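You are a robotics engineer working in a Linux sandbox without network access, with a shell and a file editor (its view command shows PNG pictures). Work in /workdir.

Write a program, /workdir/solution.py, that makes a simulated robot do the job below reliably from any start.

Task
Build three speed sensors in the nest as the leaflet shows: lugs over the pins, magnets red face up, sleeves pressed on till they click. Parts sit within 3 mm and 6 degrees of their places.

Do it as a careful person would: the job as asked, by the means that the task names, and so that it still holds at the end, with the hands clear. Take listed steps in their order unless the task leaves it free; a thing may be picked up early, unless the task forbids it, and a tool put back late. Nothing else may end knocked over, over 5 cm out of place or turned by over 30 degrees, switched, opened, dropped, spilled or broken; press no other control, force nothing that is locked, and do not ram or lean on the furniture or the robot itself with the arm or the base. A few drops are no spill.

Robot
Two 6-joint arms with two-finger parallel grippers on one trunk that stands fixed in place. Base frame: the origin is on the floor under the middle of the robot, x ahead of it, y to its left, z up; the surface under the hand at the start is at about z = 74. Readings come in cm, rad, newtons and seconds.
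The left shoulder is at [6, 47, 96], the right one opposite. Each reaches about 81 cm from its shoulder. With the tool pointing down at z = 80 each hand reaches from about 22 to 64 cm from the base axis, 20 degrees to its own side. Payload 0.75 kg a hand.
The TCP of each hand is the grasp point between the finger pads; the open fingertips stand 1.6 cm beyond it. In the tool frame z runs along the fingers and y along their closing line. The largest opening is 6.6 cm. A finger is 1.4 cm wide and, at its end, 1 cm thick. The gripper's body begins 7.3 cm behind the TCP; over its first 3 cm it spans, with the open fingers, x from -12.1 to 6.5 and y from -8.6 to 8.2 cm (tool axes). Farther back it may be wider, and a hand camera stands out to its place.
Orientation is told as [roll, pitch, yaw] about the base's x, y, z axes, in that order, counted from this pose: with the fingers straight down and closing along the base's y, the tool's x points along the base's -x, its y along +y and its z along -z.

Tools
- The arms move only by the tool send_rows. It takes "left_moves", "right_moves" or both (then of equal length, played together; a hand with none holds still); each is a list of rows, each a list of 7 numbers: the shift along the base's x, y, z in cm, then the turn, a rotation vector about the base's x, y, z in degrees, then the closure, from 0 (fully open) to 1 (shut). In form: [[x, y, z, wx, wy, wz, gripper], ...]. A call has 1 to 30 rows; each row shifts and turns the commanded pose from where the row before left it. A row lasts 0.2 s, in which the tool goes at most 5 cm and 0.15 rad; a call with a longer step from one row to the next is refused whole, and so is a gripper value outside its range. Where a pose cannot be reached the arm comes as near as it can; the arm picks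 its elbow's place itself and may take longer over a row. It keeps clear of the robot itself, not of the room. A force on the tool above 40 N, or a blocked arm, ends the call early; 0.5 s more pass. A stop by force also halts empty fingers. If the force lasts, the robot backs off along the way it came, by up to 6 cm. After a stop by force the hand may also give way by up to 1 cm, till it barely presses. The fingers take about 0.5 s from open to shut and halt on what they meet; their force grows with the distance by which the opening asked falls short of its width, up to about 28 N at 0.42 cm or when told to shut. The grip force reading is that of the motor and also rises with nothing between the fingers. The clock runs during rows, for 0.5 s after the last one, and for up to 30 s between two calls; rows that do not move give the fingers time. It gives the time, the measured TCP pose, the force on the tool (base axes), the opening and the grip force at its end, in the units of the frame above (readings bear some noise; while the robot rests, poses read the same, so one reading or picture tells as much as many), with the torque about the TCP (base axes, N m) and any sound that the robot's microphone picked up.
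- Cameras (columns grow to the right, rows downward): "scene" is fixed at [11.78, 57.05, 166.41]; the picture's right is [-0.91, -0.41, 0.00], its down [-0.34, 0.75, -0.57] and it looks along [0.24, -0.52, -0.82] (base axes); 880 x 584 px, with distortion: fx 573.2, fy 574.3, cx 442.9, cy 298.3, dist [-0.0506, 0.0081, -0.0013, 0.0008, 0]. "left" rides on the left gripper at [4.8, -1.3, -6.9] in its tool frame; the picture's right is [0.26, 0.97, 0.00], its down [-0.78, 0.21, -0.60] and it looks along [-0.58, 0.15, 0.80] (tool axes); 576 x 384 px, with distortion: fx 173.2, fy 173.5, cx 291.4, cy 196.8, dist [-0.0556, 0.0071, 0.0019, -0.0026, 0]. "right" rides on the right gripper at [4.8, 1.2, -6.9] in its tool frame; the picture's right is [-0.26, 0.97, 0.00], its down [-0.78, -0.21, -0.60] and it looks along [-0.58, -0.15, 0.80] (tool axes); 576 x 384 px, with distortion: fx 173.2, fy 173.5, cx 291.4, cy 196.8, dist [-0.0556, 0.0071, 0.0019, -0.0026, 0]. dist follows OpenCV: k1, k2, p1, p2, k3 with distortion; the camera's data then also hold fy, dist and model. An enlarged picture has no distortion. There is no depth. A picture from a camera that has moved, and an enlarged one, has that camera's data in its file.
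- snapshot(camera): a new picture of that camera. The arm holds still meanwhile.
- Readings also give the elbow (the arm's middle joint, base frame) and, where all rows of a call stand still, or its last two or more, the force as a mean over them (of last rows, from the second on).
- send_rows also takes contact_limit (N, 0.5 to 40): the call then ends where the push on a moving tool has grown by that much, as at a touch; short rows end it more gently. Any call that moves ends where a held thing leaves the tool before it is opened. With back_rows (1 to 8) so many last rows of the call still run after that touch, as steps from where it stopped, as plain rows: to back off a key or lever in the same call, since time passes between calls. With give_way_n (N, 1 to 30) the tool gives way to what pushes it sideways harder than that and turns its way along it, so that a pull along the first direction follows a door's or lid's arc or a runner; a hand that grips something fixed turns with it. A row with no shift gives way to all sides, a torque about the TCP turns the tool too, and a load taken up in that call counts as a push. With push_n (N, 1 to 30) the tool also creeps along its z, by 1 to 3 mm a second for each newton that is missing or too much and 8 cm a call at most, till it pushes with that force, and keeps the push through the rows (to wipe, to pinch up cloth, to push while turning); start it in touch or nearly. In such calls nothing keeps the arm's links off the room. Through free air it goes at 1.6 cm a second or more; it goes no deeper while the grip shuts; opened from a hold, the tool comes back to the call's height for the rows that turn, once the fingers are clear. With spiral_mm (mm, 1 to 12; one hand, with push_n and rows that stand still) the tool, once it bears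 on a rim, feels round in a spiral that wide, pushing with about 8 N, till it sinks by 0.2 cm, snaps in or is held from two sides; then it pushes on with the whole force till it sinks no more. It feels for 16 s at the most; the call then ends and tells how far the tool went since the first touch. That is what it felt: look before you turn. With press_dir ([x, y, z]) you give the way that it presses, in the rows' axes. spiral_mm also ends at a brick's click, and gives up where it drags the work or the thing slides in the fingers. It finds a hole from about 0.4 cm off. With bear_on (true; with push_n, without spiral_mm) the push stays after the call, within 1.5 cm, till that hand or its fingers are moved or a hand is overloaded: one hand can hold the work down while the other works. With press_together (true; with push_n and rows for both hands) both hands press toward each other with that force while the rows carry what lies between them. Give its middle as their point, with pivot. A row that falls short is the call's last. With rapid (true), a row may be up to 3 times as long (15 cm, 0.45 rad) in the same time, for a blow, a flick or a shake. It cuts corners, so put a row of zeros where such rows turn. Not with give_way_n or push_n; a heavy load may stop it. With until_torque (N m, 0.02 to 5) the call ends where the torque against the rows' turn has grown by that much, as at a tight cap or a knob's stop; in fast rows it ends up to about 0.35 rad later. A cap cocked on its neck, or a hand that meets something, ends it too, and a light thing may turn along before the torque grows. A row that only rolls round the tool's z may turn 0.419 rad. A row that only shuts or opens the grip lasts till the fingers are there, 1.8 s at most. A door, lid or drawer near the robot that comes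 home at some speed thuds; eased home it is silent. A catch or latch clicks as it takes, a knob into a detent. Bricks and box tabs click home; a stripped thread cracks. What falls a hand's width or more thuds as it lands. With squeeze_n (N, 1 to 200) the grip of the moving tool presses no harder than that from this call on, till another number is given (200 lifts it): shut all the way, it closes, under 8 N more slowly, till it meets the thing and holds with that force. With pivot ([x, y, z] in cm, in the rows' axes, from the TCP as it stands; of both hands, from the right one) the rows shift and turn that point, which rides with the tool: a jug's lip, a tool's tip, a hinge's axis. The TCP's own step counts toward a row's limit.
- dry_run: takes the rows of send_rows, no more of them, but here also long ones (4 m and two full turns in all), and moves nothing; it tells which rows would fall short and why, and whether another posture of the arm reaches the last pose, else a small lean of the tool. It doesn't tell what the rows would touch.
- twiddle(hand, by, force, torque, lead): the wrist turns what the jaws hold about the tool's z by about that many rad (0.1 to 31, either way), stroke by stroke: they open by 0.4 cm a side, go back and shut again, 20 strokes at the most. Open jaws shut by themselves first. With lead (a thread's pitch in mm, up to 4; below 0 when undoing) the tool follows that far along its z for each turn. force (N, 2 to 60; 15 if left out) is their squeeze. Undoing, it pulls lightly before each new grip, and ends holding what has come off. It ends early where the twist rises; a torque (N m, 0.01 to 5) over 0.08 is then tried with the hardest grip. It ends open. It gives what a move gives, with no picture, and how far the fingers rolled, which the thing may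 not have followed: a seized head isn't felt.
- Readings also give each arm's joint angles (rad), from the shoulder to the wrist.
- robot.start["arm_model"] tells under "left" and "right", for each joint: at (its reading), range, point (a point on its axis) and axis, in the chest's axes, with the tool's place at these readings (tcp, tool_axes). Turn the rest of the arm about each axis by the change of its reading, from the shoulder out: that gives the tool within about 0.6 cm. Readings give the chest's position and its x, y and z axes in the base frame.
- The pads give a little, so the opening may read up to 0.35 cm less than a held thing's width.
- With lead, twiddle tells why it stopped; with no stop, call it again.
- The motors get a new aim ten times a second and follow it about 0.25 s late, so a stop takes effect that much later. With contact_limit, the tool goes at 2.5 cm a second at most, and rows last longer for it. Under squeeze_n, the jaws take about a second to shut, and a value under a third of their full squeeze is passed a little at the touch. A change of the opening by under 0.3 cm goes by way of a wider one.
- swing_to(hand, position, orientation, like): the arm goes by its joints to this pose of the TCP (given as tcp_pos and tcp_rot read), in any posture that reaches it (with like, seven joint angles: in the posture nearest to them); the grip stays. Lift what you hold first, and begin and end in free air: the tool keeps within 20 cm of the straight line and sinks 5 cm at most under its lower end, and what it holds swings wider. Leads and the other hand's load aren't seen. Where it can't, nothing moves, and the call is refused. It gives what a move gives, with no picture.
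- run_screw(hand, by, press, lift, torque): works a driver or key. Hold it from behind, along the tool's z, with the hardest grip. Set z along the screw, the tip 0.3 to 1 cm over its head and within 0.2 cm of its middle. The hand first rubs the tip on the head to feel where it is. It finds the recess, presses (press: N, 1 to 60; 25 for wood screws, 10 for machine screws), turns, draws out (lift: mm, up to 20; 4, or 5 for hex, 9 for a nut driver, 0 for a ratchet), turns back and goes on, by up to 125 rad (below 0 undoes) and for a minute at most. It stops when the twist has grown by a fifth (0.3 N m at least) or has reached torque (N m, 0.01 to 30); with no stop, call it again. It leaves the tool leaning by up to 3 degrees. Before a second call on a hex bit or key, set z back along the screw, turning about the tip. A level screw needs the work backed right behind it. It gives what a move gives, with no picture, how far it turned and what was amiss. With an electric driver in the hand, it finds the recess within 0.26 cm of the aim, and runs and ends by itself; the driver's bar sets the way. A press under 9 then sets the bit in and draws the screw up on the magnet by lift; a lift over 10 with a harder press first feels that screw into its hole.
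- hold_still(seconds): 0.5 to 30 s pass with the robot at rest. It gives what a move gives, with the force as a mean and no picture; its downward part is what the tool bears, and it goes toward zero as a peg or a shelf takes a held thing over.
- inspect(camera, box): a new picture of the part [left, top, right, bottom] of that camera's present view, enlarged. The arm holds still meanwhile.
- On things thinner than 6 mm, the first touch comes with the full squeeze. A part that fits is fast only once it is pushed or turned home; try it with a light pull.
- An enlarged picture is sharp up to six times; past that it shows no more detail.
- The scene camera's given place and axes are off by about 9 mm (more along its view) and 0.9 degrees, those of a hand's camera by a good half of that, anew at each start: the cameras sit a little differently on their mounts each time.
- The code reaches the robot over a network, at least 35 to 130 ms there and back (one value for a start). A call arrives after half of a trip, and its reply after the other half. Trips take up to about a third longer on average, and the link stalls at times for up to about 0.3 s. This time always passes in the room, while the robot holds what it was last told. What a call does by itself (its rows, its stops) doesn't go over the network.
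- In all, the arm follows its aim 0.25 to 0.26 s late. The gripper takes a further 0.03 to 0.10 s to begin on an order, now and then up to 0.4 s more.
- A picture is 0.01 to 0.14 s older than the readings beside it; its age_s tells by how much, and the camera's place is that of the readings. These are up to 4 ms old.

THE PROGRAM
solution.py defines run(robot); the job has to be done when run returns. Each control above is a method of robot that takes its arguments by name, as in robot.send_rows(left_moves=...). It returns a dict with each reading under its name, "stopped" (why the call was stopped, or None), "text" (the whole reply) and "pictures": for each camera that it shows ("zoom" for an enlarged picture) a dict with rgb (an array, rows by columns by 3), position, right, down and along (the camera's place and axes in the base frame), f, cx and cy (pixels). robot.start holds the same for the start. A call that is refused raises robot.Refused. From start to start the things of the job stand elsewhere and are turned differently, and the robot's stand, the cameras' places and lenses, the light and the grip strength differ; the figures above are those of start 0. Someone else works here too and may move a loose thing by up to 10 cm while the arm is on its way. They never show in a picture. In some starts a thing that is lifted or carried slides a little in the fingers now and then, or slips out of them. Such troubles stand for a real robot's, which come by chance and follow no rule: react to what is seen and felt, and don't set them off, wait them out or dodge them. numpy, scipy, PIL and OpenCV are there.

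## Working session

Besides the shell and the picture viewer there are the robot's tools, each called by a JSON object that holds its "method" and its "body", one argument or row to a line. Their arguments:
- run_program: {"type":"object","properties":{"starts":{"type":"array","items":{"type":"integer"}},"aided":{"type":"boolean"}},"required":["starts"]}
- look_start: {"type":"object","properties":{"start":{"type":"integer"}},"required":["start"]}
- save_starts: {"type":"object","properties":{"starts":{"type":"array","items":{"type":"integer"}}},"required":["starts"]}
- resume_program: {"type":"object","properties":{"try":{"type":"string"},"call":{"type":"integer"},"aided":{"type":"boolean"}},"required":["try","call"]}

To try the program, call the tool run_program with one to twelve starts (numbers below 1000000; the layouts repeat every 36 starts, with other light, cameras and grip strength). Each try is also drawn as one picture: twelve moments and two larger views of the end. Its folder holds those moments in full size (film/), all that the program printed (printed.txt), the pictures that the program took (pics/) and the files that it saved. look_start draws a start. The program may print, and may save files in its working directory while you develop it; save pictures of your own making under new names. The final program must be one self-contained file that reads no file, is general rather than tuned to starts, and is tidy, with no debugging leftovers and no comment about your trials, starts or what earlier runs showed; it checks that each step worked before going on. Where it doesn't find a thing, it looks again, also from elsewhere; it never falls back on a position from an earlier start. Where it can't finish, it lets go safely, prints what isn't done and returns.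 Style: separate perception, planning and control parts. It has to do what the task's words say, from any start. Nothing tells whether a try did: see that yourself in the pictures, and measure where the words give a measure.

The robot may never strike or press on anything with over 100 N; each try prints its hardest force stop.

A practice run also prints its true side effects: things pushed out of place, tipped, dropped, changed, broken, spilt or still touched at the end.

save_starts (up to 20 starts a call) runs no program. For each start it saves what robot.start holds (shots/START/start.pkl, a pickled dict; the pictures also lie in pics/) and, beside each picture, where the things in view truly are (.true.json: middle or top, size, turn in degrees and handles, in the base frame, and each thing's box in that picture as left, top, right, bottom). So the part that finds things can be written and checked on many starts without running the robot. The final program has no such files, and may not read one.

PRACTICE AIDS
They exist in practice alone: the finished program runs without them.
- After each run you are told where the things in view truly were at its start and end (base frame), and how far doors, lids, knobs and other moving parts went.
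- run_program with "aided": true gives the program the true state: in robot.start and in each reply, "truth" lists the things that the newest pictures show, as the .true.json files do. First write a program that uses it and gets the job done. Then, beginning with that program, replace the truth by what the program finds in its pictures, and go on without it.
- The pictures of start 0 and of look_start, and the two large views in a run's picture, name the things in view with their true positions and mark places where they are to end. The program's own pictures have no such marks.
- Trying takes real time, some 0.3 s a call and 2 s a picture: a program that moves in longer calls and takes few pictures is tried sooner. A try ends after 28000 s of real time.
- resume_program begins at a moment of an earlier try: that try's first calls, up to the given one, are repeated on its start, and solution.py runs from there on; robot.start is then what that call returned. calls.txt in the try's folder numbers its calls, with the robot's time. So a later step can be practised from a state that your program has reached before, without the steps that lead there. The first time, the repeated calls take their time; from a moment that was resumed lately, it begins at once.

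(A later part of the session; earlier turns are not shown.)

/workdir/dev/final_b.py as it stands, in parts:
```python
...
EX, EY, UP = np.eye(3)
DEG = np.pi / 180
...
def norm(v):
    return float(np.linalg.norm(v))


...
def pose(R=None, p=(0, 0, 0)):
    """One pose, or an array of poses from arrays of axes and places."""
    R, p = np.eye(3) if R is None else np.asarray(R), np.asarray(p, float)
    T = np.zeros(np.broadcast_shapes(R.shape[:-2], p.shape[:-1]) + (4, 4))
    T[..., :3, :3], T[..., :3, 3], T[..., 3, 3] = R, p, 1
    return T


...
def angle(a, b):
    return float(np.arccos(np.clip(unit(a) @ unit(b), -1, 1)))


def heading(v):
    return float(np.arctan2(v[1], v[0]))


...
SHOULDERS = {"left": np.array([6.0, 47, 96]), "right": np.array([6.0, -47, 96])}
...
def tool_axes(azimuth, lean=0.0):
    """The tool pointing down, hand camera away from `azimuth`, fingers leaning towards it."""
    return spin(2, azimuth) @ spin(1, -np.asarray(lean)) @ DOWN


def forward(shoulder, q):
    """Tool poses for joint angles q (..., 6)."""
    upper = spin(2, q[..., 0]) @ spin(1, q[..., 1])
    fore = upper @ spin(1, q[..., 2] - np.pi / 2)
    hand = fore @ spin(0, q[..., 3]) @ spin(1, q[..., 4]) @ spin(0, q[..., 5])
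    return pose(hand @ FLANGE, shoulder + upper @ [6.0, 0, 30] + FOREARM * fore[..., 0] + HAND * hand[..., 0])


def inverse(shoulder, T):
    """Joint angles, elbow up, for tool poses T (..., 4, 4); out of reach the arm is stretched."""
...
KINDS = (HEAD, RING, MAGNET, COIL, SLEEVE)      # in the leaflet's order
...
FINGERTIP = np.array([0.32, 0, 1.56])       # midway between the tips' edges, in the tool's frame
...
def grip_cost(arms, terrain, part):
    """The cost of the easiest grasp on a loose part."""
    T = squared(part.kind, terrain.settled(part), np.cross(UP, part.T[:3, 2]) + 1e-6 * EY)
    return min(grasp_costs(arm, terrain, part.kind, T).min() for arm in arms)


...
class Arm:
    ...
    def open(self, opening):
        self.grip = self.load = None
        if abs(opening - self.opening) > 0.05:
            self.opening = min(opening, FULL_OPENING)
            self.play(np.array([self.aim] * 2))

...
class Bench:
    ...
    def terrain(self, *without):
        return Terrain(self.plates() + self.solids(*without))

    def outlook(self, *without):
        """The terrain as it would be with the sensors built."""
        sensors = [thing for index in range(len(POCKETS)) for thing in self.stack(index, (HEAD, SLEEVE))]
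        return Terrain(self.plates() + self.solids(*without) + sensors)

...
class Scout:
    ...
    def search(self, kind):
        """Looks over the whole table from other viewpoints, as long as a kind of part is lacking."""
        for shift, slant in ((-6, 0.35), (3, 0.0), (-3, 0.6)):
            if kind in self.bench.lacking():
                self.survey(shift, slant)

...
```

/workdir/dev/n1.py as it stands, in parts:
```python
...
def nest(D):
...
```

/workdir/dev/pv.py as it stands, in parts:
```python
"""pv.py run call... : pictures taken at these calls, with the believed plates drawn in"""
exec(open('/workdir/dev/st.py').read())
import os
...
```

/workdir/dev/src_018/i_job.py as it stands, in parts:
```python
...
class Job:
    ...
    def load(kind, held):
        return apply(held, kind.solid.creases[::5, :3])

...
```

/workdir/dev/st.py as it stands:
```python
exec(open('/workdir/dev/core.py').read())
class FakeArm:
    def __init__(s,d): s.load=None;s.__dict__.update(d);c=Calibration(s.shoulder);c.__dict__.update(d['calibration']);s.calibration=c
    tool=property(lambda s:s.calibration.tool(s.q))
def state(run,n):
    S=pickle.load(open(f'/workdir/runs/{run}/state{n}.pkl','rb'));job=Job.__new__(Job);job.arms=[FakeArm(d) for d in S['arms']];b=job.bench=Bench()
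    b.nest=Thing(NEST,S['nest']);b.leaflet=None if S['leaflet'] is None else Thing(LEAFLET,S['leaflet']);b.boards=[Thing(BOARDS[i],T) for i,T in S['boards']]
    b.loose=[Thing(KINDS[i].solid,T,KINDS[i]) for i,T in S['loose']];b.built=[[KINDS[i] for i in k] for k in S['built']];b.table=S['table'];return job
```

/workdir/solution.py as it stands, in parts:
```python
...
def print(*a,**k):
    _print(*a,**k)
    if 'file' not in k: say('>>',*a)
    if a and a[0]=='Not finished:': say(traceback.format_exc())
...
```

```bash
cd /workdir && cp dev/final_b.py solution.py; export OMP_NUM_THREADS=1; ./lg 042_start32 0 200 "zzz" 130 | grep -v "identify sleeve e0.[0-5]" | head -30; cat > /tmp/c3.py <<'E'
exec(open('/workdir/dev/st.py').read())
import os
for run in ('042_start32','042_start28'):
    n0=min(int(f[5:-4]) for f in os.listdir(f'/workdir/runs/{run}') if f.startswith('state'));job=state(run,n0);b=job.bench
    print(run,b.nest.T[:3,3],b.leaflet.T[:3,3],heading(b.leaflet.T[:3,0])/DEG)
    for p in b.loose:
        gone=[o for o in b.loose if KINDS.index(o.kind)<KINDS.index(p.kind)]
        print(p.kind.name,p.middle,round(angle(p.T[:3,2],UP)/DEG),'now %.1f later %.1f'%(grip_cost(job.arms,b.terrain(p),p),grip_cost(job.arms,b.outlook(p,*gone),p)))
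E
python3 /tmp/c3.py
```

```text
3 mount [-0.23 -0.43 0.37 -0.01 0.09 0.17]
4 mount [-0.36 0.16 0.38 0.56 -0.28 0.29]
8 nest missed 4
67 nest [51.34 -2.56 76.5] tilt 0.0 yaw 0 [array([-21., 9., -6., 87., 12., -13.]), array([18., 7., -4., -27., -23., -54.])]
105 leaflet [66.07 -11.01 74.] tilt 0.0 yaw 1
115 boards ['[49.84 -30.13 74.] tilt 0.0 yaw 0', '[48.48 23.77 74.] tilt 0.0 yaw -5']
119 #0 identify ring e0.83 c1.00 n373 [49. -44. 74.2] tilt 0.2 yaw -0
123 #1 identify sleeve e0.71 c1.00 n357 [50.97 -32.45 76.44] tilt 0.3 yaw 0
127 #2 identify sleeve e0.74 c1.00 n388 [36.64 -37.15 75.66] tilt 0.5 yaw 0
131 #3 identify ring e0.86 c1.00 n380 [36.78 -18.09 74.38] tilt 0.2 yaw 0
135 #4 identify coil e0.67 c0.98 n410 [49.35 -15. 75.38] tilt 13.6 yaw 0
139 #5 identify coil e0.72 c1.00 n391 [56.29 -16.16 74.85] tilt 0.2 yaw 0
143 #6 identify coil e0.71 c1.00 n390 [59.51 -20.98 74.83] tilt 0.3 yaw 0
147 #7 identify sleeve e0.78 c1.00 n384 [61.21 -15.74 75.77] tilt 0.2 yaw 0
151 #8 identify head e0.87 c1.00 n451 [40.12 -0.09 77.29] tilt 0.3 yaw -15
156 #9 identify magnet e0.80 c0.92 n354 [42.73 11.09 74.45] tilt 0.2 yaw -0
160 #10 identify magnet e0.83 c0.93 n353 [37. 17.33 74.39] tilt 0.4 yaw 0
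164 #11 identify head e0.90 c0.85 n440 [40.96 43.17 76.98] tilt 0.3 yaw 15
168 #12 identify head e0.86 c0.96 n453 [66.33 28.89 77.05] tilt 0.2 yaw 111
173 #13 identify ring e0.88 c1.00 n389 [61.09 -0.02 74.43] tilt 0.2 yaw 0
178 #14 identify magnet e0.86 c0.94 n301 [39.92 27.67 74.63] tilt 90.4 yaw -11
178 STATE head
178 >> Not finished: test done
178 Traceback (most recent call last):
 File "solution.py", line 2296, in run
 job.build()
 ~~~~~~~~~^^
 File "solution.py", line 2413, in _test
 _state(job);raise GiveUp('test done')
 ^^^^^^^^^^^^^^^^^^^^^^^^^
042_start32 [51.337 -2.557 76.5  ] [ 66.069 -11.008  74.   ] 1.4353376060411813
ring [ 49.001 -44.001  74.199] 0 now 0.0 later 0.0
sleeve [ 50.967 -32.45   76.441] 0 now 0.0 later 0.0
sleeve [ 36.639 -37.154  75.665] 0 now 0.0 later 0.0
ring [ 36.783 -18.093  74.38 ] 0 now 0.0 later 0.0
coil [ 49.347 -14.997  75.385] 14 now 1.6 later 1.6
coil [ 56.291 -16.157  74.852] 0 now 0.5 later 0.5
coil [ 59.509 -20.981  74.831] 0 now 0.1 later 0.1
sleeve [ 61.21  -15.737  75.771] 0 now 0.3 later 0.4
head [40.118 -0.086 77.292] 0 now 0.0 later 0.0
magnet [42.734 11.086 74.447] 0 now 0.0 later 0.0
magnet [36.997 17.333 74.387] 0 now 0.0 later 0.0
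head [40.957 43.167 76.985] 0 now 0.0 later 0.0
head [66.326 28.894 77.048] 0 now 0.3 later 0.3
ring [61.089 -0.016 74.43 ] 0 now inf later inf
magnet [39.917 27.668 74.626] 90 now 1.5 later 1.5
042_start28 [46.032  6.544 76.5  ] [63.43   4.789 74.   ] 9.552425418528822
coil [ 59.842 -30.985  74.857] 0 now 0.0 later 0.0
sleeve [ 57.735 -24.34   75.84 ] 0 now 0.0 later 0.0
ring [ 55.21  -16.882  74.435] 0 now 0.0 later 0.0
coil [ 55.51  -10.397  74.914] 0 now 0.3 later 0.3
ring [ 39.087 -23.051  75.21 ] 0 now 0.0 later 0.0
sleeve [33.413 -4.889 75.727] 0 now 0.0 later 0.0
ring [34.715  1.032 74.435] 0 now 0.0 later 0.0
sleeve [29.848  0.132 75.722] 0 now 0.0 later 0.0
magnet [35.988  7.375 74.507] 0 now 0.0 later 0.0
magnet [35.758 11.206 74.483] 0 now 0.0 later 0.0
magnet [33.206 24.333 74.501] 0 now 0.2 later 0.0
head [32.941 29.645 77.283] 0 now 0.0 later 0.0
coil [55.167 15.888 74.903] 0 now 0.1 later 1.2
head [56.428  9.803 76.044] 107 now inf later inf
head [65.439 32.97  77.375] 0 now 0.6 later 0.6
```

```bash
cd /workdir && python3 -c "
import pickle
s=pickle.load(open('shots/0/start.pkl','rb'))
m=s['arm_model']['right']
print(m if not isinstance(m,dict) else {k:(v if k!='joints' else [(j['at'],j['range']) for j in v]) for k,v in m.items()})
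" | cut -c1-1500
cat > /tmp/c4.py <<'E'
exec(open('/workdir/dev/st.py').read())
sh=SHOULDERS['right']
for r in (68,70,71,72,73,74,76):
    print('r',r,end=': ')
    for L in range(30,80,5):
        R=tool_axes(0,L*DEG);tip=np.array([sh[0]+r,sh[1],74.3]);T=pose(R,tip-R@FINGERTIP);q=inverse(sh,T);ok=norm(forward(sh,q)[:3,3]-T[:3,3])<0.01
        print(f'{L}:({q[1]:.2f} {q[2]:.2f} {q[4]*np.cos(q[3]):.2f})' if ok else f'{L}:-',end=' ')
    print()
E
python3 /tmp/c4.py; grep -n "1.17\|JOINT_HIGH\|JOINT_LOW" src/*.py
```

```text
{'at': [0.87441, 0.11694, 0.0, 1.40098, 0.00017, 1.63485, 0.87266], 'range': [[-3.05433, 3.05433], [-1.81514, 1.22173], [0.0, 0.0], [0.03491, 3.10669], [-3.05433, 3.05433], [-1.8326, 2.19911], [-3.05433, 3.05433]], 'point': [[6.0, -47.0, -4.8], [6.0, -47.0, 0.0], [6.0, -47.0, 0.0], [12.04, -39.78, 29.1], [24.85, -24.46, 30.16], [31.26, -16.8, 30.69], [31.18, -16.89, 20.21]], 'axis': [[0.0, 0.0, 1.0], [-0.7671, 0.6415, 0.0], [0.0, 0.0, 0.0], [-0.7671, 0.6415, 0.0], [0.6406, 0.766, 0.0529], [-0.7671, 0.6415, 0.0002], [-0.0073, -0.0083, -0.9999]], 'slides': [False, False, False, False, False, False, False], 'tcp': [31.12, -16.96, 10.72], 'tool_axes': [[-1.0, -0.0008, 0.0065], [-0.0009, 1.0, -0.0083], [-0.0065, -0.0083, -0.9999]]}
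r 68: 30:(1.11 0.83 0.68) 35:(1.06 0.98 0.50) 40:(1.02 1.09 0.33) 45:(1.00 1.19 0.17) 50:(0.99 1.26 0.02) 55:(1.00 1.32 -0.13) 60:(1.01 1.36 -0.28) 65:(1.03 1.39 -0.41) 70:(1.06 1.41 -0.55) 75:(1.10 1.41 -0.67) 
r 70: 30:(1.24 0.57 0.81) 35:(1.15 0.78 0.60) 40:(1.10 0.93 0.42) 45:(1.07 1.04 0.25) 50:(1.06 1.12 0.09) 55:(1.05 1.19 -0.06) 60:(1.06 1.24 -0.21) 65:(1.08 1.27 -0.34) 70:(1.11 1.29 -0.48) 75:(1.14 1.29 -0.60) 
r 71: 30:(1.39 0.26 0.97) 35:(1.21 0.65 0.66) 40:(1.15 0.83 0.47) 45:(1.11 0.95 0.29) 50:(1.09 1.05 0.13) 55:(1.09 1.12 -0.02) 60:(1.09 1.17 -0.17) 65:(1.11 1.21 -0.31) 70:(1.13 1.23 -0.44) 75:(1.17 1.23 -0.57) 
r 72: 30:- 35:(1.30 0.47 0.76) 40:(1.20 0.71 0.53) 45:(1.16 0.86 0.34) 50:(1.13 0.96 0.18) 55:(1.12 1.04 0.02) 60:(1.12 1.10 -0.13) 65:(1.14 1.14 -0.27) 70:(1.16 1.16 -0.40) 75:(1.19 1.17 -0.53) 
r 73: 30:- 35:- 40:(1.28 0.56 0.61) 45:(1.21 0.75 0.40) 50:(1.17 0.87 0.23) 55:(1.16 0.96 0.06) 60:(1.16 1.02 -0.09) 65:(1.17 1.06 -0.23) 70:(1.19 1.09 -0.36) 75:(1.22 1.09 -0.49) 
r 74: 30:- 35:- 40:(1.45 0.22 0.78) 45:(1.27 0.61 0.47) 50:(1.22 0.76 0.28) 55:(1.20 0.87 0.11) 60:(1.20 0.94 -0.04) 65:(1.21 0.98 -0.18) 70:(1.23 1.01 -0.32) 75:(1.26 1.02 -0.44) 
r 76: 30:- 35:- 40:- 45:- 50:(1.38 0.43 0.45) 55:(1.32 0.62 0.24) 60:(1.29 0.73 0.07) 65:(1.29 0.79 -0.08) 70:(1.31 0.83 -0.22) 75:(1.33 0.84 -0.34) 
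src/b_kin.py:12:JOINT_LOW = np.array([-2.6, -1.5, 0.55, -2.6, 0.22, -2.85])     # clear of stops and singular postures
src/b_kin.py:13:JOINT_HIGH = np.array([2.6, 1.17, 2.9, 2.6, 2.12, 2.85])
src/b_kin.py:58:    return np.minimum(q - JOINT_LOW, JOINT_HIGH - q).min(-1)
src/f_perception.py:94:    rim = np.exp(-0.5 * ((np.abs(way) - 1.17) / 0.1) ** 2)
src/g_planning.py:115:        corners[1:3] = np.clip(corners[1:3], JOINT_LOW, JOINT_HIGH) if rise else corners[[0, 3]]
```

```bash
cd /workdir && cat > /tmp/c5.py <<'E'
import glob,re,numpy as np
seen={}
for f in sorted(glob.glob('/workdir/runs/0[234]*/log.txt')):
    st=int(re.search(r'start(\d+)',f)[1])
    for m in re.finditer(r'identify (\w+) e([\d.]+) c([\d.]+) n\d+ \[(.*?)\] tilt ([\d.]+)',open(f).read()):
        e,c=float(m[2]),float(m[3])
        if e*(.25+.75*c)<0.62: continue
        p=np.array(m[4].split(),float);r=min(np.hypot(p[0]-6,p[1]-s) for s in(47,-47))
        seen[(st%36,m[1],round(p[0]/3),round(p[1]/3))]=(round(r,1),st,m[1],p.round(1),round(float(np.hypot(*p[:2])),1))
for v in sorted(seen.values(),key=lambda v:-v[0])[:22]: print(*v)
P=np.array([v[3] for v in seen.values()]);print(len(P),P.min(0),P.max(0))
E
python3 /tmp/c5.py
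```

```text
72.4 38 magnet [74.3 22.9 74.5] 77.7
72.4 92 sleeve [65.6  5.9 75.7] 65.9
72.4 32 ring [61.1 -0.  74.4] 61.1
70.5 51 head [63.8 -6.6 77.3] 64.2
70.1 111 coil [58.4  0.4 74.8] 58.4
70.1 92 sleeve [59.4  1.5 75.7] 59.4
69.8 153 sleeve [60.  -2.8 75.8] 60.1
69.6 49 magnet [61.9  5.6 74.5] 62.1
69.0 6 ring [63.2 -8.3 74.4] 63.7
68.7 38 ring [56.6  0.6 74.5] 56.6
68.7 52 sleeve [61.3 -6.3 75.8] 61.7
68.6 3 head [61.5  6.7 77.3] 61.9
68.6 111 head [61.5  6.7 77.2] 61.8
68.5 95 coil [59.3  4.  74.9] 59.4
68.1 51 head [62.8  9.4 77.3] 63.5
68.1 92 magnet [64.9 12.8 74.4] 66.1
68.0 77 ring [58.2  3.5 74.4] 58.3
68.0 10 magnet [56.3 -1.3 74.5] 56.3
67.9 77 ring [ 66.3 -15.7  74.6] 68.1
67.7 86 magnet [56.2  1.6 74.5] 56.2
67.6 120 head [57.3  3.  77.2] 57.4
67.6 153 sleeve [ 68.8 -22.   75.8] 72.2
452 [ 25.5 -54.4  74.2] [74.3 47.2 78.2]
```

```bash
cd /workdir; md5sum solution.py dev/final_b.py; ls src dev | head -100; wc -l src/*; cat /tmp/c3.py; grep -n "JOINT_HIGH\|JOINT_LOW" src/*
```

```text
c6f39089131ed3d6d13e15a044376e7c  solution.py
c6f39089131ed3d6d13e15a044376e7c  dev/final_b.py
dev:
a1.py
a2.py
a3.py
a4.py
a5.py
base0.py
c1.py
cal2.pkl
cal3_12.pkl
cal3_16.pkl
cal3_5.pkl
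calib.pkl
core.py
d1.py
d2.py
dims.pkl
e_data.py
ed.py
exp_base.py
f0.py
f1.py
final_a.py
final_b.py
finger.pkl
h1.py
h2.py
h3.py
h4.py
h5.py
h6.py
hid.py
hooks.py
ins.py
j1.py
j10.py
j11.py
j12.py
j13.py
j14.py
j15.py
j2.py
j3.py
j4.py
j5.py
j6.py
j7.py
j8.py
j9.py
k1.py
k10.py
k11.py
k12.py
k13.py
k2.py
k3.py
k4.py
k5.py
k6.py
k7.py
k8.py
k9.py
kin.py
lay.py
lint.py
mock.py
n1.py
n2.py
n3.py
n4.py
n5.py
n6.py
nestD.pkl
p1.py
p2.py
p3.py
plot.py
pv.py
q1.py
q2.py
q3.py
q4.py
q5.py
r1.py
s1.py
s2.py
solution_018.py
src_018
src_034
src_039
src_040
st.py
t1.py
t2.py
u1.py
u2.py
u3.py
u4.py
u5.py
u6.py
   114 src/a_geom.py
    94 src/b_kin.py
   114 src/c_solid.py
   189 src/d_models.py
   241 src/e_vision.py
   344 src/f_perception.py
   352 src/g_planning.py
   235 src/h_control.py
   617 src/i_job.py
  2300 total
exec(open('/workdir/dev/st.py').read())
import os
for run in ('042_start32','042_start28'):
    n0=min(int(f[5:-4]) for f in os.listdir(f'/workdir/runs/{run}') if f.startswith('state'));job=state(run,n0);b=job.bench
    print(run,b.nest.T[:3,3],b.leaflet.T[:3,3],heading(b.leaflet.T[:3,0])/DEG)
    for p in b.loose:
        gone=[o for o in b.loose if KINDS.index(o.kind)<KINDS.index(p.kind)]
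        print(p.kind.name,p.middle,round(angle(p.T[:3,2],UP)/DEG),'now %.1f later %.1f'%(grip_cost(job.arms,b.terrain(p),p),grip_cost(job.arms,b.outlook(p,*gone),p)))
src/b_kin.py:12:JOINT_LOW = np.array([-2.6, -1.5, 0.55, -2.6, 0.22, -2.85])     # clear of stops and singular postures
src/b_kin.py:13:JOINT_HIGH = np.array([2.6, 1.17, 2.9, 2.6, 2.12, 2.85])
src/b_kin.py:58:    return np.minimum(q - JOINT_LOW, JOINT_HIGH - q).min(-1)
src/g_planning.py:115:        corners[1:3] = np.clip(corners[1:3], JOINT_LOW, JOINT_HIGH) if rise else corners[[0, 3]]
```

```bash
cd /workdir; cat src/b_kin.py; cat mk.py
```

```text
# ======================================================================================
# KINEMATICS
# ======================================================================================

SHOULDERS = {"left": np.array([6.0, 47, 96]), "right": np.array([6.0, -47, 96])}
UPPER_ARM, FOREARM, HAND = np.hypot(6.0, 30.0), 30.0, 20.0
ARM_BEND = np.arctan2(30.0, 6.0)
FLANGE = np.array([[0, 0, 1], [0, 1, 0], [-1, 0, 0.0]])
DOWN = np.diag([-1.0, 1.0, -1.0])
JOINT_LOW = np.array([-2.6, -1.5, 0.55, -2.6, 0.22, -2.85])     # clear of stops and singular postures
JOINT_HIGH = np.array([2.6, 1.17, 2.9, 2.6, 2.12, 2.85])


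def spin(axis, angles):
    """Rotation matrices about the x, y or z axis (0, 1, 2), for any array of angles."""
    angles = np.asarray(angles, float)
    R = np.zeros(angles.shape + (3, 3))
    i, j = (axis + 1) % 3, (axis + 2) % 3
    R[..., axis, axis] = 1
    R[..., i, i] = R[..., j, j] = np.cos(angles)
    R[..., j, i] = np.sin(angles)
    R[..., i, j] = -np.sin(angles)
    return R


def tool_axes(azimuth, lean=0.0):
    """The tool pointing down, hand camera away from `azimuth`, fingers leaning towards it."""
    return spin(2, azimuth) @ spin(1, -np.asarray(lean)) @ DOWN


def forward(shoulder, q):
    """Tool poses for joint angles q (..., 6)."""
    upper = spin(2, q[..., 0]) @ spin(1, q[..., 1])
    fore = upper @ spin(1, q[..., 2] - np.pi / 2)
    hand = fore @ spin(0, q[..., 3]) @ spin(1, q[..., 4]) @ spin(0, q[..., 5])
    return pose(hand @ FLANGE, shoulder + upper @ [6.0, 0, 30] + FOREARM * fore[..., 0] + HAND * hand[..., 0])


def inverse(shoulder, T):
    """Joint angles, elbow up, for tool poses T (..., 4, 4); out of reach the arm is stretched."""
    w = T[..., :3, 3] - HAND * T[..., :3, 2] - shoulder
    span = np.linalg.norm(w, axis=-1)
    rise = np.arcsin(w[..., 2] / span)
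    spread = (UPPER_ARM ** 2 - FOREARM ** 2) / span
    q0 = np.arctan2(w[..., 1], w[..., 0])
    q1 = ARM_BEND - rise - np.arccos(np.clip((span + spread) / (2 * UPPER_ARM), -1, 1))
    slope = np.arccos(np.clip((span - spread) / (2 * FOREARM), -1, 1)) - rise
    M = np.swapaxes(spin(2, q0) @ spin(1, slope), -1, -2) @ T[..., :3, :3] @ FLANGE.T
    return np.stack([q0, q1, np.pi / 2 + slope - q1, np.arctan2(M[..., 1, 0], -M[..., 2, 0]),
                     np.arccos(np.clip(M[..., 0, 0], -1, 1)),
                     np.arctan2(M[..., 0, 1], M[..., 0, 2])], -1)


def joint_room(q):
    """How far (rad) the joints are inside their comfortable ranges; below 0 outside."""
    return np.minimum(q - JOINT_LOW, JOINT_HIGH - q).min(-1)


def joint_loads(shoulder, q):
    """The pull of the hand's weight on each joint, in units of a usual load."""
    heights = forward(shoulder, q[..., None, :] + 1e-4 * np.eye(7, 6, -1))[..., 2, :] @ [-2, 0, -10, 1]
    return (heights[..., :1] - heights[..., 1:]) / 1e-4 / [30, 30, 30, 10, 10, 2]


class Calibration:
    """What lies between an arm's joint readings and the true place of its tool.

    The values, in units of their usual size: joint offsets, joint sag under load, a small shift
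    and turn at the flange, and the height of the stand.
    """
    USUAL = np.r_[0.02, 0.01, 0.01, 0.05, 0.05, 0.05, 1e-5, 0.003, 0.003, 0.004, 0.004, 0.002,
                  [0.15] * 3, [0.005] * 3, 0.15]

    def __init__(self, shoulder, values=0.0):
        self.offsets, self.sag, flange, lift = np.split(values * self.USUAL, [6, 12, 18])
        self.shoulder, self.flange = shoulder + lift * UP, nudged(np.eye(4), flange)

    def errors(self, q):
        return self.offsets + self.sag * joint_loads(self.shoulder, q)

    def tool(self, q):
        return forward(self.shoulder, q + self.errors(q)) @ self.flange

    def slopes(self, q, point):
        """How a point in the tool's frame shifts, and how the tool turns, with each joint (columns)."""
        poses = self.tool(q + 1e-4 * np.eye(7, 6, -1)) @ pose(None, point)
        return difference(poses[1:], poses[0]).T / 1e-4

    def joints(self, T):
        """The joint readings at which the tool truly is at T."""
        q = inverse(self.shoulder, T @ inv(self.flange))
        return q - self.errors(q - self.offsets)
#!/usr/bin/env python3
"""mk.py final | dev [try call] [extra.py]"""
import glob,sys
s=''.join(open(f).read() for f in sorted(glob.glob('/workdir/src/*.py')))
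a=sys.argv[1:]
if a[0]!='final':
    extra=[x for x in a[1:] if x.endswith('.py')];a=[x for x in a if x not in extra]
    s+=f'\nRESUME={(a[1],int(a[2])) if len(a)>2 else None}\n'+open('/workdir/dev/hooks.py').read()+''.join(open(x).read() for x in extra)
compile(s,'solution.py','exec');open('/workdir/solution.py','w').write(s)
```

```bash
cd /workdir; cat src/g_planning.py
```

```text
# ======================================================================================
# PLANNING: room to move, viewpoints, routes and grasps
# ======================================================================================

SAFE_HEIGHT = TABLE + 7.6       # above every part, also one that has not been seen


class Terrain:
    """The height of everything on the bench, widened by several margins."""
    CELL, CORNER, SHAPE = 0.2, np.array([-10.0, -80.0]), (560, 800)
    MARGINS = (0.0, 0.2, 0.6, 1.0, 1.6, 3.0)
    BARE = ((0, 0.05), (1, 0.15), (2, 0.45))    # for tips, fingers and body: margin's index, room below
    TIGHT = ((1, 0.05), (2, 0.3), (3, 0.8))
    EASY = ((2, 0.05), (3, 0.5), (4, 1.8))
    WIDE = ((4, 1.0), (4, 1.0), (5, 2.0))

    def __init__(self, things):
        x = self.CORNER[0] + self.CELL * np.arange(self.SHAPE[0], dtype=np.float32)[:, None]
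        heights = (np.full(self.SHAPE, TABLE) + 10 * (x < 17.5)).astype(np.float32)     # with the robot's stand
        for shoulder in SHOULDERS.values():
            cv2.circle(heights, [int(k) for k in self.cells(shoulder)[::-1]], round(9 / self.CELL), 102, -1)
        for thing in things:
            points = apply(thing.T, thing.solid.surface)
            np.maximum.at(heights, self.cells(points), points[:, 2].astype(np.float32))
        self.layers = [heights]
        if not any(thing.solid is LEAFLET for thing in things):     # keep off wherever it may stand
            heights = np.maximum(heights, TABLE + np.clip(2 * (x - 54), 0, 27)).astype(np.float32)
        for step in np.diff(self.MARGINS):
            heights = cv2.dilate(heights, disc(round(step / self.CELL)))
            self.layers.append(heights)

    def cells(self, points):
        return tuple(np.clip(((points[..., k] - self.CORNER[k]) / self.CELL + 0.5).astype(np.int32),
                             0, self.SHAPE[k] - 1) for k in (0, 1))

    def height(self, points, margin=0):
        return self.layers[margin][self.cells(points)]

    def room(self, tools, opening, needs, floor=TABLE, load=None):
        """By how much the hand, and a load of points, could sink at each of the tool poses."""
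        groups = list(zip(hand_points(round(opening, 1)), needs))
        room = np.full(len(tools), np.inf)
        for points, (margin, below) in groups + ([] if load is None else [(load, needs[0])]):
            places = apply(tools, points)
            room = np.minimum(room, (places[..., 2] - np.maximum(self.height(places, margin), floor)).min(1) - below)
        return room

    def floors(self, place):
        """The heights on which a part near a place may stand, lowest first."""
        near = self.height(place + np.c_[(*grid(*[np.arange(-2, 2.1, 0.4)] * 2, [0.0]),)])
        levels, counts = np.unique(near.round(1), return_counts=True)
        return [float(level) for level in levels[counts >= min(8, counts.max())]]

    def gap(self, thing):
        """How far a part seems to float above what it stands on."""
        points = apply(thing.T, thing.solid.surface)
        return np.percentile(points[:, 2] - self.height(points), 0.3)

    def settled(self, thing):
        """A part's pose, with the small error in its height taken out."""
        return shifted(thing.T, -np.clip(self.gap(thing), -0.3, 0.3) * UP)


def viewpoints(arm, terrain, point, distances):
    """Tool poses from which an arm's camera has a free view of a point: poses, joints, sight lines, costs."""
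    turn, lean, aside, distance = grid(np.arange(-100, 101, 20) * DEG, np.arange(-20, 51, 10) * DEG,
                                       (-0.45, 0, 0.45), distances)
    R = tool_axes(heading(point - arm.shoulder) + turn, lean)
    rays = (R @ unit(np.c_[np.full(len(R), -0.16), aside, np.ones(len(R))])[..., None])[..., 0]
    tools = pose(R, point - rays * distance[:, None] - R @ arm.mount[:3, 3])
    q = inverse(arm.shoulder, tools)
    way = point - rays[:, None] * np.arange(5.0, 20)[:, None]
    good = (joint_room(q) > 0.03) & (rays[:, 2] < -0.6) & (terrain.height(way) < way[..., 2] - 2).all(1)
    good[good] = terrain.room(tools[good], FULL_OPENING, terrain.WIDE, SAFE_HEIGHT) > 0
    costs = 0.4 * np.abs(aside) + 2 * (distance / distances[0] - 1) + 0.2 * np.abs(q - arm.q).max(1)
    return tools[good], q[good], rays[good], costs[good]


def best_viewpoint(arm, terrain, point, distance, slant, others=()):
    """A viewpoint about `slant` off the vertical that differs from other views, and its cost."""
    tools, _, rays, costs = viewpoints(arm, terrain, point, distance * np.array([1, 1.15, 1.35, 1.6]))
    if not len(tools):
        return None, np.inf
    costs = costs + 1.5 * np.abs(np.arccos(-rays[:, 2]) - slant)
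    for view in others:
        costs += 4 * np.maximum(0.7 - np.arccos(np.clip(rays @ unit(point - view.eye), -1, 1)), 0)
    return tools[costs.argmin()], costs.min()


def novel_viewpoint(arm, terrain, point, earlier):
    """The viewpoint whose joint angles differ most from the earlier ones."""
    tools, q, rays, _ = viewpoints(arm, terrain, point, (23, 27, 32))
    gaps = np.linalg.norm((q[:, None] - np.array(earlier)) * [2, 2, 2, 1, 1.5, 0.6], axis=2).min(1)
    return tools[(gaps - 10 * (rays[:, 2] > -0.76)).argmax()]


def joint_line(corners):
    """Joint angles all along straight lines from corner to corner."""
    legs = [np.linspace(a, b, int(np.abs(b - a).max() / 0.025) + 2)[1:] for a, b in zip(corners, corners[1:])]
    return np.vstack([corners[0], *legs])


def route(arm, terrain, goal):
    """Joint angles along the way to a tool pose, higher and closer to the robot where need be."""
    ends, best = (arm.tool, goal), (-np.inf, None)
    for rise, draw in ((0, 0), (2, 0), (4, 0), (4, 5), (8, 3), (8, 10), (14, 8), (14, 16), (22, 14)):
        vias = []
        for T in ends:
            outward = unit((T[:3, 3] - arm.shoulder) * [1, 1, 0])
            spare = np.clip((T[:3, 3] - arm.shoulder) @ outward - 36, 0, draw)
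            vias.append(shifted(T, rise * UP - spare * outward))
        corners = inverse(arm.shoulder, np.array([ends[0], *vias, ends[1]]))
        corners[1:3] = np.clip(corners[1:3], JOINT_LOW, JOINT_HIGH) if rise else corners[[0, 3]]
        path = joint_line(corners)
        room = terrain.room(forward(arm.shoulder, path), arm.width, terrain.WIDE, SAFE_HEIGHT - 0.8, arm.load)
        shortfall = room.min() - min(room[0], room[-1], 0)
        if shortfall > -0.15:
            return path
        best = max(best, (shortfall, path), key=lambda pair: pair[0])
    return best[1]


def hover_over(arm, tool):
    """A tool pose raised till the hand and its load are clear of all parts."""
    points = np.vstack([*hand_points(round(arm.width, 1)), *([] if arm.load is None else [arm.load])])
    return shifted(tool, max(SAFE_HEIGHT + 1.2 - apply(tool, points)[:, 2].min(), 0) * UP)


def peek(arm, terrain, tool, thing):
    """A pose above a tool pose, shifted as little as lets the camera see a thing past the fingers and their load."""
    shifts = np.column_stack(grid(np.arange(-8, 9), np.arange(-8, 9), (0, 2)))
    hover = hover_over(arm, tool)
    tools = shifted(hover, shifts)
    local = apply(inv(hover @ arm.mount), apply(thing.T, thing.solid.creases[::9, :3]) - shifts[:, None])
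    hidden = behind_hulls(local, hand_hulls(arm.width, arm.load, arm.mount, 0.3))
    hidden |= (np.abs(local[..., :2]) > [1.0, 0.8] * local[..., 2:]).any(-1)
    barred = joint_room(inverse(arm.shoulder, tools)) < 0
    barred |= terrain.room(tools, arm.width, terrain.EASY, load=arm.load) < 0
    return tools[(16 * hidden.mean(1) + 0.4 * np.linalg.norm(shifts, axis=1) + 99 * barred).argmin()]


def work_costs(arm, terrain, tools, opening, fine=False):
    """How awkward each tool pose is; infinite where it is out of reach or obstructed.
    Fine work calls for a well bent elbow and for a hand that leans less."""
    rows = np.flatnonzero((tools[:, 2, 2] < -np.cos((56 if fine else 79) * DEG)) & (np.abs(tools[:, 2, 1]) < 0.6))
    q = inverse(arm.shoulder, tools[rows])
    rows, q = rows[joint_room(q) > 0], q[joint_room(q) > 0]
    costs = np.full(len(tools), np.inf)
    costs[rows] = (10 if fine else 2.5) * ramp(q[:, 2], 0.97, 0.5) + ramp(q[:, 4], 0.5, 0.22) \
        + 2 * np.arccos(np.clip(-tools[rows, 2, 2], -1, 1)) ** 2 + 4 * np.abs(tools[rows, 2, 1]) \
        + 0.1 * np.abs(q[:, 5]) + 0.1 * np.abs(q[:, 3]) + 0.5 * np.maximum(tools[rows, 2, 0], 0)
    costs[rows[joint_room(inverse(arm.shoulder, shifted(tools[rows], 7 * UP))) < -0.05]] = np.inf
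    rows = np.flatnonzero(np.isfinite(costs))
    for needs, penalty in ((terrain.BARE, np.inf), (terrain.TIGHT, 5.0), (terrain.EASY, 1.5)):
        cramped = terrain.room(tools[rows], opening, needs) < 0
        costs[rows[cramped]] += penalty
        rows = rows[~cramped]
    return costs


def best_press(arms, terrain, points, opening, axis):
    """The arm and the tool pose that best bring the fingertips down on the first of some points and on to
    the others, one fingertip on the high side of a part whose axis is tilted; None if there is no room."""
    turn, lean = grid(np.arange(24) * 15 * DEG, np.arange(0, 41, 5) * DEG)
    R, corner = tool_axes(turn, lean), FINGERTIP + 0.5 * np.minimum(lean / 0.1, 1)[:, None] * EX
    tools = [pose(R, point - (R @ corner[..., None])[..., 0]) for point in points]
    awry = np.abs(R[:, :, 1] @ np.cross(axis, UP))
    costs = np.array([sum(work_costs(arm, terrain, some, opening, True) for some in tools) + 2 * lean + 30 * awry
                      for arm in arms])
    side, best = np.unravel_index(costs.argmin(), costs.shape)
    return (arms[side], tools[0][best]) if np.isfinite(costs.min()) else None


def way_out(terrain, part):
    """The top of a part, and the short level shift that best takes it clear of its neighbours."""
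    points = apply(part.T, part.solid.surface)
    top, floor = points[points[:, 2] > points[:, 2].max() - 0.08].mean(0), points[:, 2].min()

    def crowding(way):
        places = points[::7] + np.multiply.outer((0.3, 0.6, 1), way)[:, None]
        return sum(np.mean(np.abs(terrain.height(places, margin) - floor) > 0.5) for margin in range(5))

    return top, min((2.2 * direction(turn) for turn in np.arange(0, 360, 15) * DEG), key=crowding)


SPINS = pose(spin(2, np.arange(24) * 15 * DEG))
GRIP_ROOM = 1.2     # the fingers open this much wider than what they are to hold


@functools.cache
def grasps(kind):
    """Tool poses in a part's frame (spins x sorts), and for each sort the diameter held and a cost.

    All spins of a sort are equally good for a round part; for others each spin is a sort of its own.
    """
    pitch, hold = grid(np.arange(-180, 180, 7.5) * DEG, np.arange(len(kind.holds)))
    height, diameter, cost = np.array(kind.holds)[hold].T
    cost = cost + 8 * ((diameter < 1) & (pitch < -26 * DEG))    # the fingers would hide the part from the camera
    R = tool_axes(0 * pitch, pitch)
    pad = FINGERTIP + np.c_[0.26 * np.sin(2 * pitch), 0 * pitch, -0.35 * np.sin(pitch) ** 4]
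    on_axis = (height - 0.1 * np.cos(pitch) ** 3)[:, None] * UP
    tools = SPINS[:, None] @ pose(R, on_axis - (R @ pad[..., None])[..., 0])
    if kind.round:
        return tools, diameter, cost
    tools, diameter, cost = tools.reshape(-1, 4, 4), np.tile(diameter, len(SPINS)), np.tile(cost, len(SPINS))
    free = [kind.solid.distance(apply(T, np.vstack(hand_points(round(d + 0.3, 1))[:2]))).min() > 0.1
            for T, d in zip(tools, diameter)]
    return tools[None, free], diameter[free], cost[free]


def squared(kind, T, across):
    """The pose of a round part, turned about its own axis so that its y is nearest to `across`."""
    if not kind.round:
        return T
    return T @ pose(spin(2, heading(across @ T[:3, :3]) - np.pi / 2))


def placed_grasps(kind, T):
    """The grasps on a part at pose T, and how far each has been raised to keep the fingertips off its floor."""
    tools, diameters, _ = grasps(kind)
    tools = T @ tools
    tips = tools[..., 2, :] @ [*FINGERTIP, 1] - 0.5 * np.abs(tools[..., 2, 0]) \
        - (0.2 + (diameters + GRIP_ROOM) / 2) * np.abs(tools[..., 2, 1])
    lifts = np.maximum(np.percentile(apply(T, kind.solid.surface)[:, 2], 0.3) + 0.08 - tips, 0)
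    return shifted(tools, lifts[..., None] * UP), lifts


def grazes(kind, T, tool, opening):
    """Whether the fingertips would meet the part itself on their way down to a tool pose."""
    tips = apply(shifted(tool, np.arange(0.5, 2.1, 0.25)[:, None] * UP), hand_points(round(opening, 1))[0])
    return kind.solid.distance(apply(inv(T), tips)).min() < 0.1


def grasp_costs(arm, terrain, kind, T, fine=False, most_lift=0.32):
    """The cost of each grasp (spins x sorts) on a part at pose T."""
    (tools, lifts), diameters = placed_grasps(kind, T), grasps(kind)[1]
    costs = np.full(lifts.shape, np.inf)
    for diameter in set(diameters):
        some = (diameters == diameter) & (lifts < most_lift)
        costs[some] = work_costs(arm, terrain, tools[some], diameter + GRIP_ROOM, fine) + 10 * lifts[some]
    if not kind.round and 0.1 < abs(T[2, 2]) < 0.99:    # the flange of a tilted head overhangs
        for sort in np.flatnonzero(np.isfinite(costs[0])):
            costs[0, sort] += 10 * grazes(kind, T, tools[0, sort], diameters[sort] + GRIP_ROOM)
    return costs


def likeness(tools, other):
    """How nearly each tool pose puts the fingers and the hand where another one does, from 0 to 1."""
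    apart = np.linalg.norm(tools[..., :3, 3] - other[:3, 3], axis=-1)
    fingers, hand = np.abs(tools[..., :3, 1] @ other[:3, 1]), tools[..., :3, 2] @ other[:3, 2]
    return ramp(apart, 4, 2) * ramp(fingers, 0.7, 1) * (0.6 + 0.4 * ramp(hand, 0.95, 1))


def grip_cost(arms, terrain, part):
    """The cost of the easiest grasp on a loose part."""
    T = squared(part.kind, terrain.settled(part), np.cross(UP, part.T[:3, 2]) + 1e-6 * EY)
    return min(grasp_costs(arm, terrain, part.kind, T).min() for arm in arms)


@dataclass
class Stop:
    """A pose that a part may be taken to: its seat, or a rest on the way, which has a cost."""
    T: np.ndarray
    terrain: Terrain
    cost: float = 0.0

    @property
    def is_seat(self):
        return not self.cost

    @property
    def play(self):
        """How far above this pose a part may be let go."""
        return 0.2 if self.is_seat else 0.35


def seats(kind, station, terrain):
    seat = station @ pose(None, kind.seat * UP)
    flipped = seat @ pose(spin(0, np.pi), 2 * kind.solid.middle[2] * UP)
    return [Stop(T, terrain) for T in ([seat, flipped] if kind.reversible else [seat])]


def rests(part, spots, terrain):
    kind, turns = part.kind, SPINS[::2, :3, :3]
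    if kind.round:
        lying = spin(1, (104 if part.T[2, 2] < -0.8 else 90) * DEG)     # let go early, it drops onto its side
        ways = [(np.eye(3), 0), (spin(0, np.pi), 0.5), *((R @ lying, 2) for R in turns)]
    else:
        lying = head_on_flank(np.copysign(1, part.T[2, 1]))
        ways = [(R, 0) for R in turns] + [(R @ lying, 2) for R in turns if part.T[2, 2] < 0.8]
    return [Stop(kind.solid.resting(R, spot, TABLE), terrain, 4 + cost + risk)
            for spot, cost in spots for R, risk in ways]


@dataclass
class Grasp:
    cost: float
    arm: object
    tool: np.ndarray        # in the part's frame
    diameter: float


class Journey:
    """The cheapest ways for a part into its seat, from stop to stop.

    handling: the cost of each arm, stop and sort of grasp; onward: the cost from each stop to the seat;
    shunned: tool poses at which a grasp has failed.
    """

    def __init__(self, arms, kind, stops, shunned):
        self.arms, self.kind, self.stops, self.shunned = arms, kind, stops, shunned
        self.handling = np.array([[grasp_costs(arm, stop.terrain, kind, stop.T, stop.is_seat, 0.16).min(0)
                                   for stop in stops] for arm in arms])
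        fees = np.array([stop.cost for stop in stops])
        self.onward = np.where(fees > 0, np.inf, 0)
        for _ in range(2):
            self.onward = np.where(fees > 0, fees + (self.handling + self.in_hand()[:, None]).min((0, 2)), 0)

    def in_hand(self):
        """For each arm and sort of grasp, the cost to the seat once the part is lifted."""
        return (self.handling + self.onward[:, None]).min(1) + grasps(self.kind)[2]

    def postponed(self):
        """This journey, with a rest as its next stop."""
        self.onward[self.onward == 0] = np.inf
        return self

    def best_grasp(self, terrain, T, near=None):
        """The best grasp on a part at T, or the best one that is much like the grasp `near`."""
        square = squared(self.kind, T, np.cross(UP, T[:3, 2]) + 1e-6 * EY)
        tools, diameters, options = inv(T) @ placed_grasps(self.kind, square)[0], grasps(self.kind)[1], []
        for arm, in_hand in zip(self.arms, self.in_hand()):
            if near is None or near.arm is arm:
                costs = grasp_costs(arm, terrain, self.kind, square) + in_hand
                costs += sum(6 * likeness(T @ tools, tool) for tool in self.shunned)
                if near is not None:
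                    costs += np.linalg.norm((tools - near.tool)[..., :3, :3], axis=(2, 3))
                best = np.unravel_index(costs.argmin(), costs.shape)
                options.append(Grasp(costs[best], arm, tools[best], diameters[best[1]]))
        return min(options, key=lambda grasp: grasp.cost)

    def best_stop(self, arm, held, opening):
        """Where to take a part that sits at `held` in the tool's frame: its pose there, and whether
        that is its seat; None if there is no such place."""
        tools = (SPINS if self.kind.round else SPINS[:1]) @ inv(squared(self.kind, held, EY))
        costs = self.onward[:, None] + [work_costs(arm, stop.terrain, shifted(stop.T @ tools, stop.play * UP),
                                                   opening, stop.is_seat) for stop in self.stops]
        row, turn = np.unravel_index(costs.argmin(), costs.shape)
        stop = self.stops[row]
        return (stop.T @ tools[turn] @ held, stop.is_seat) if np.isfinite(costs[row, turn]) else None
```

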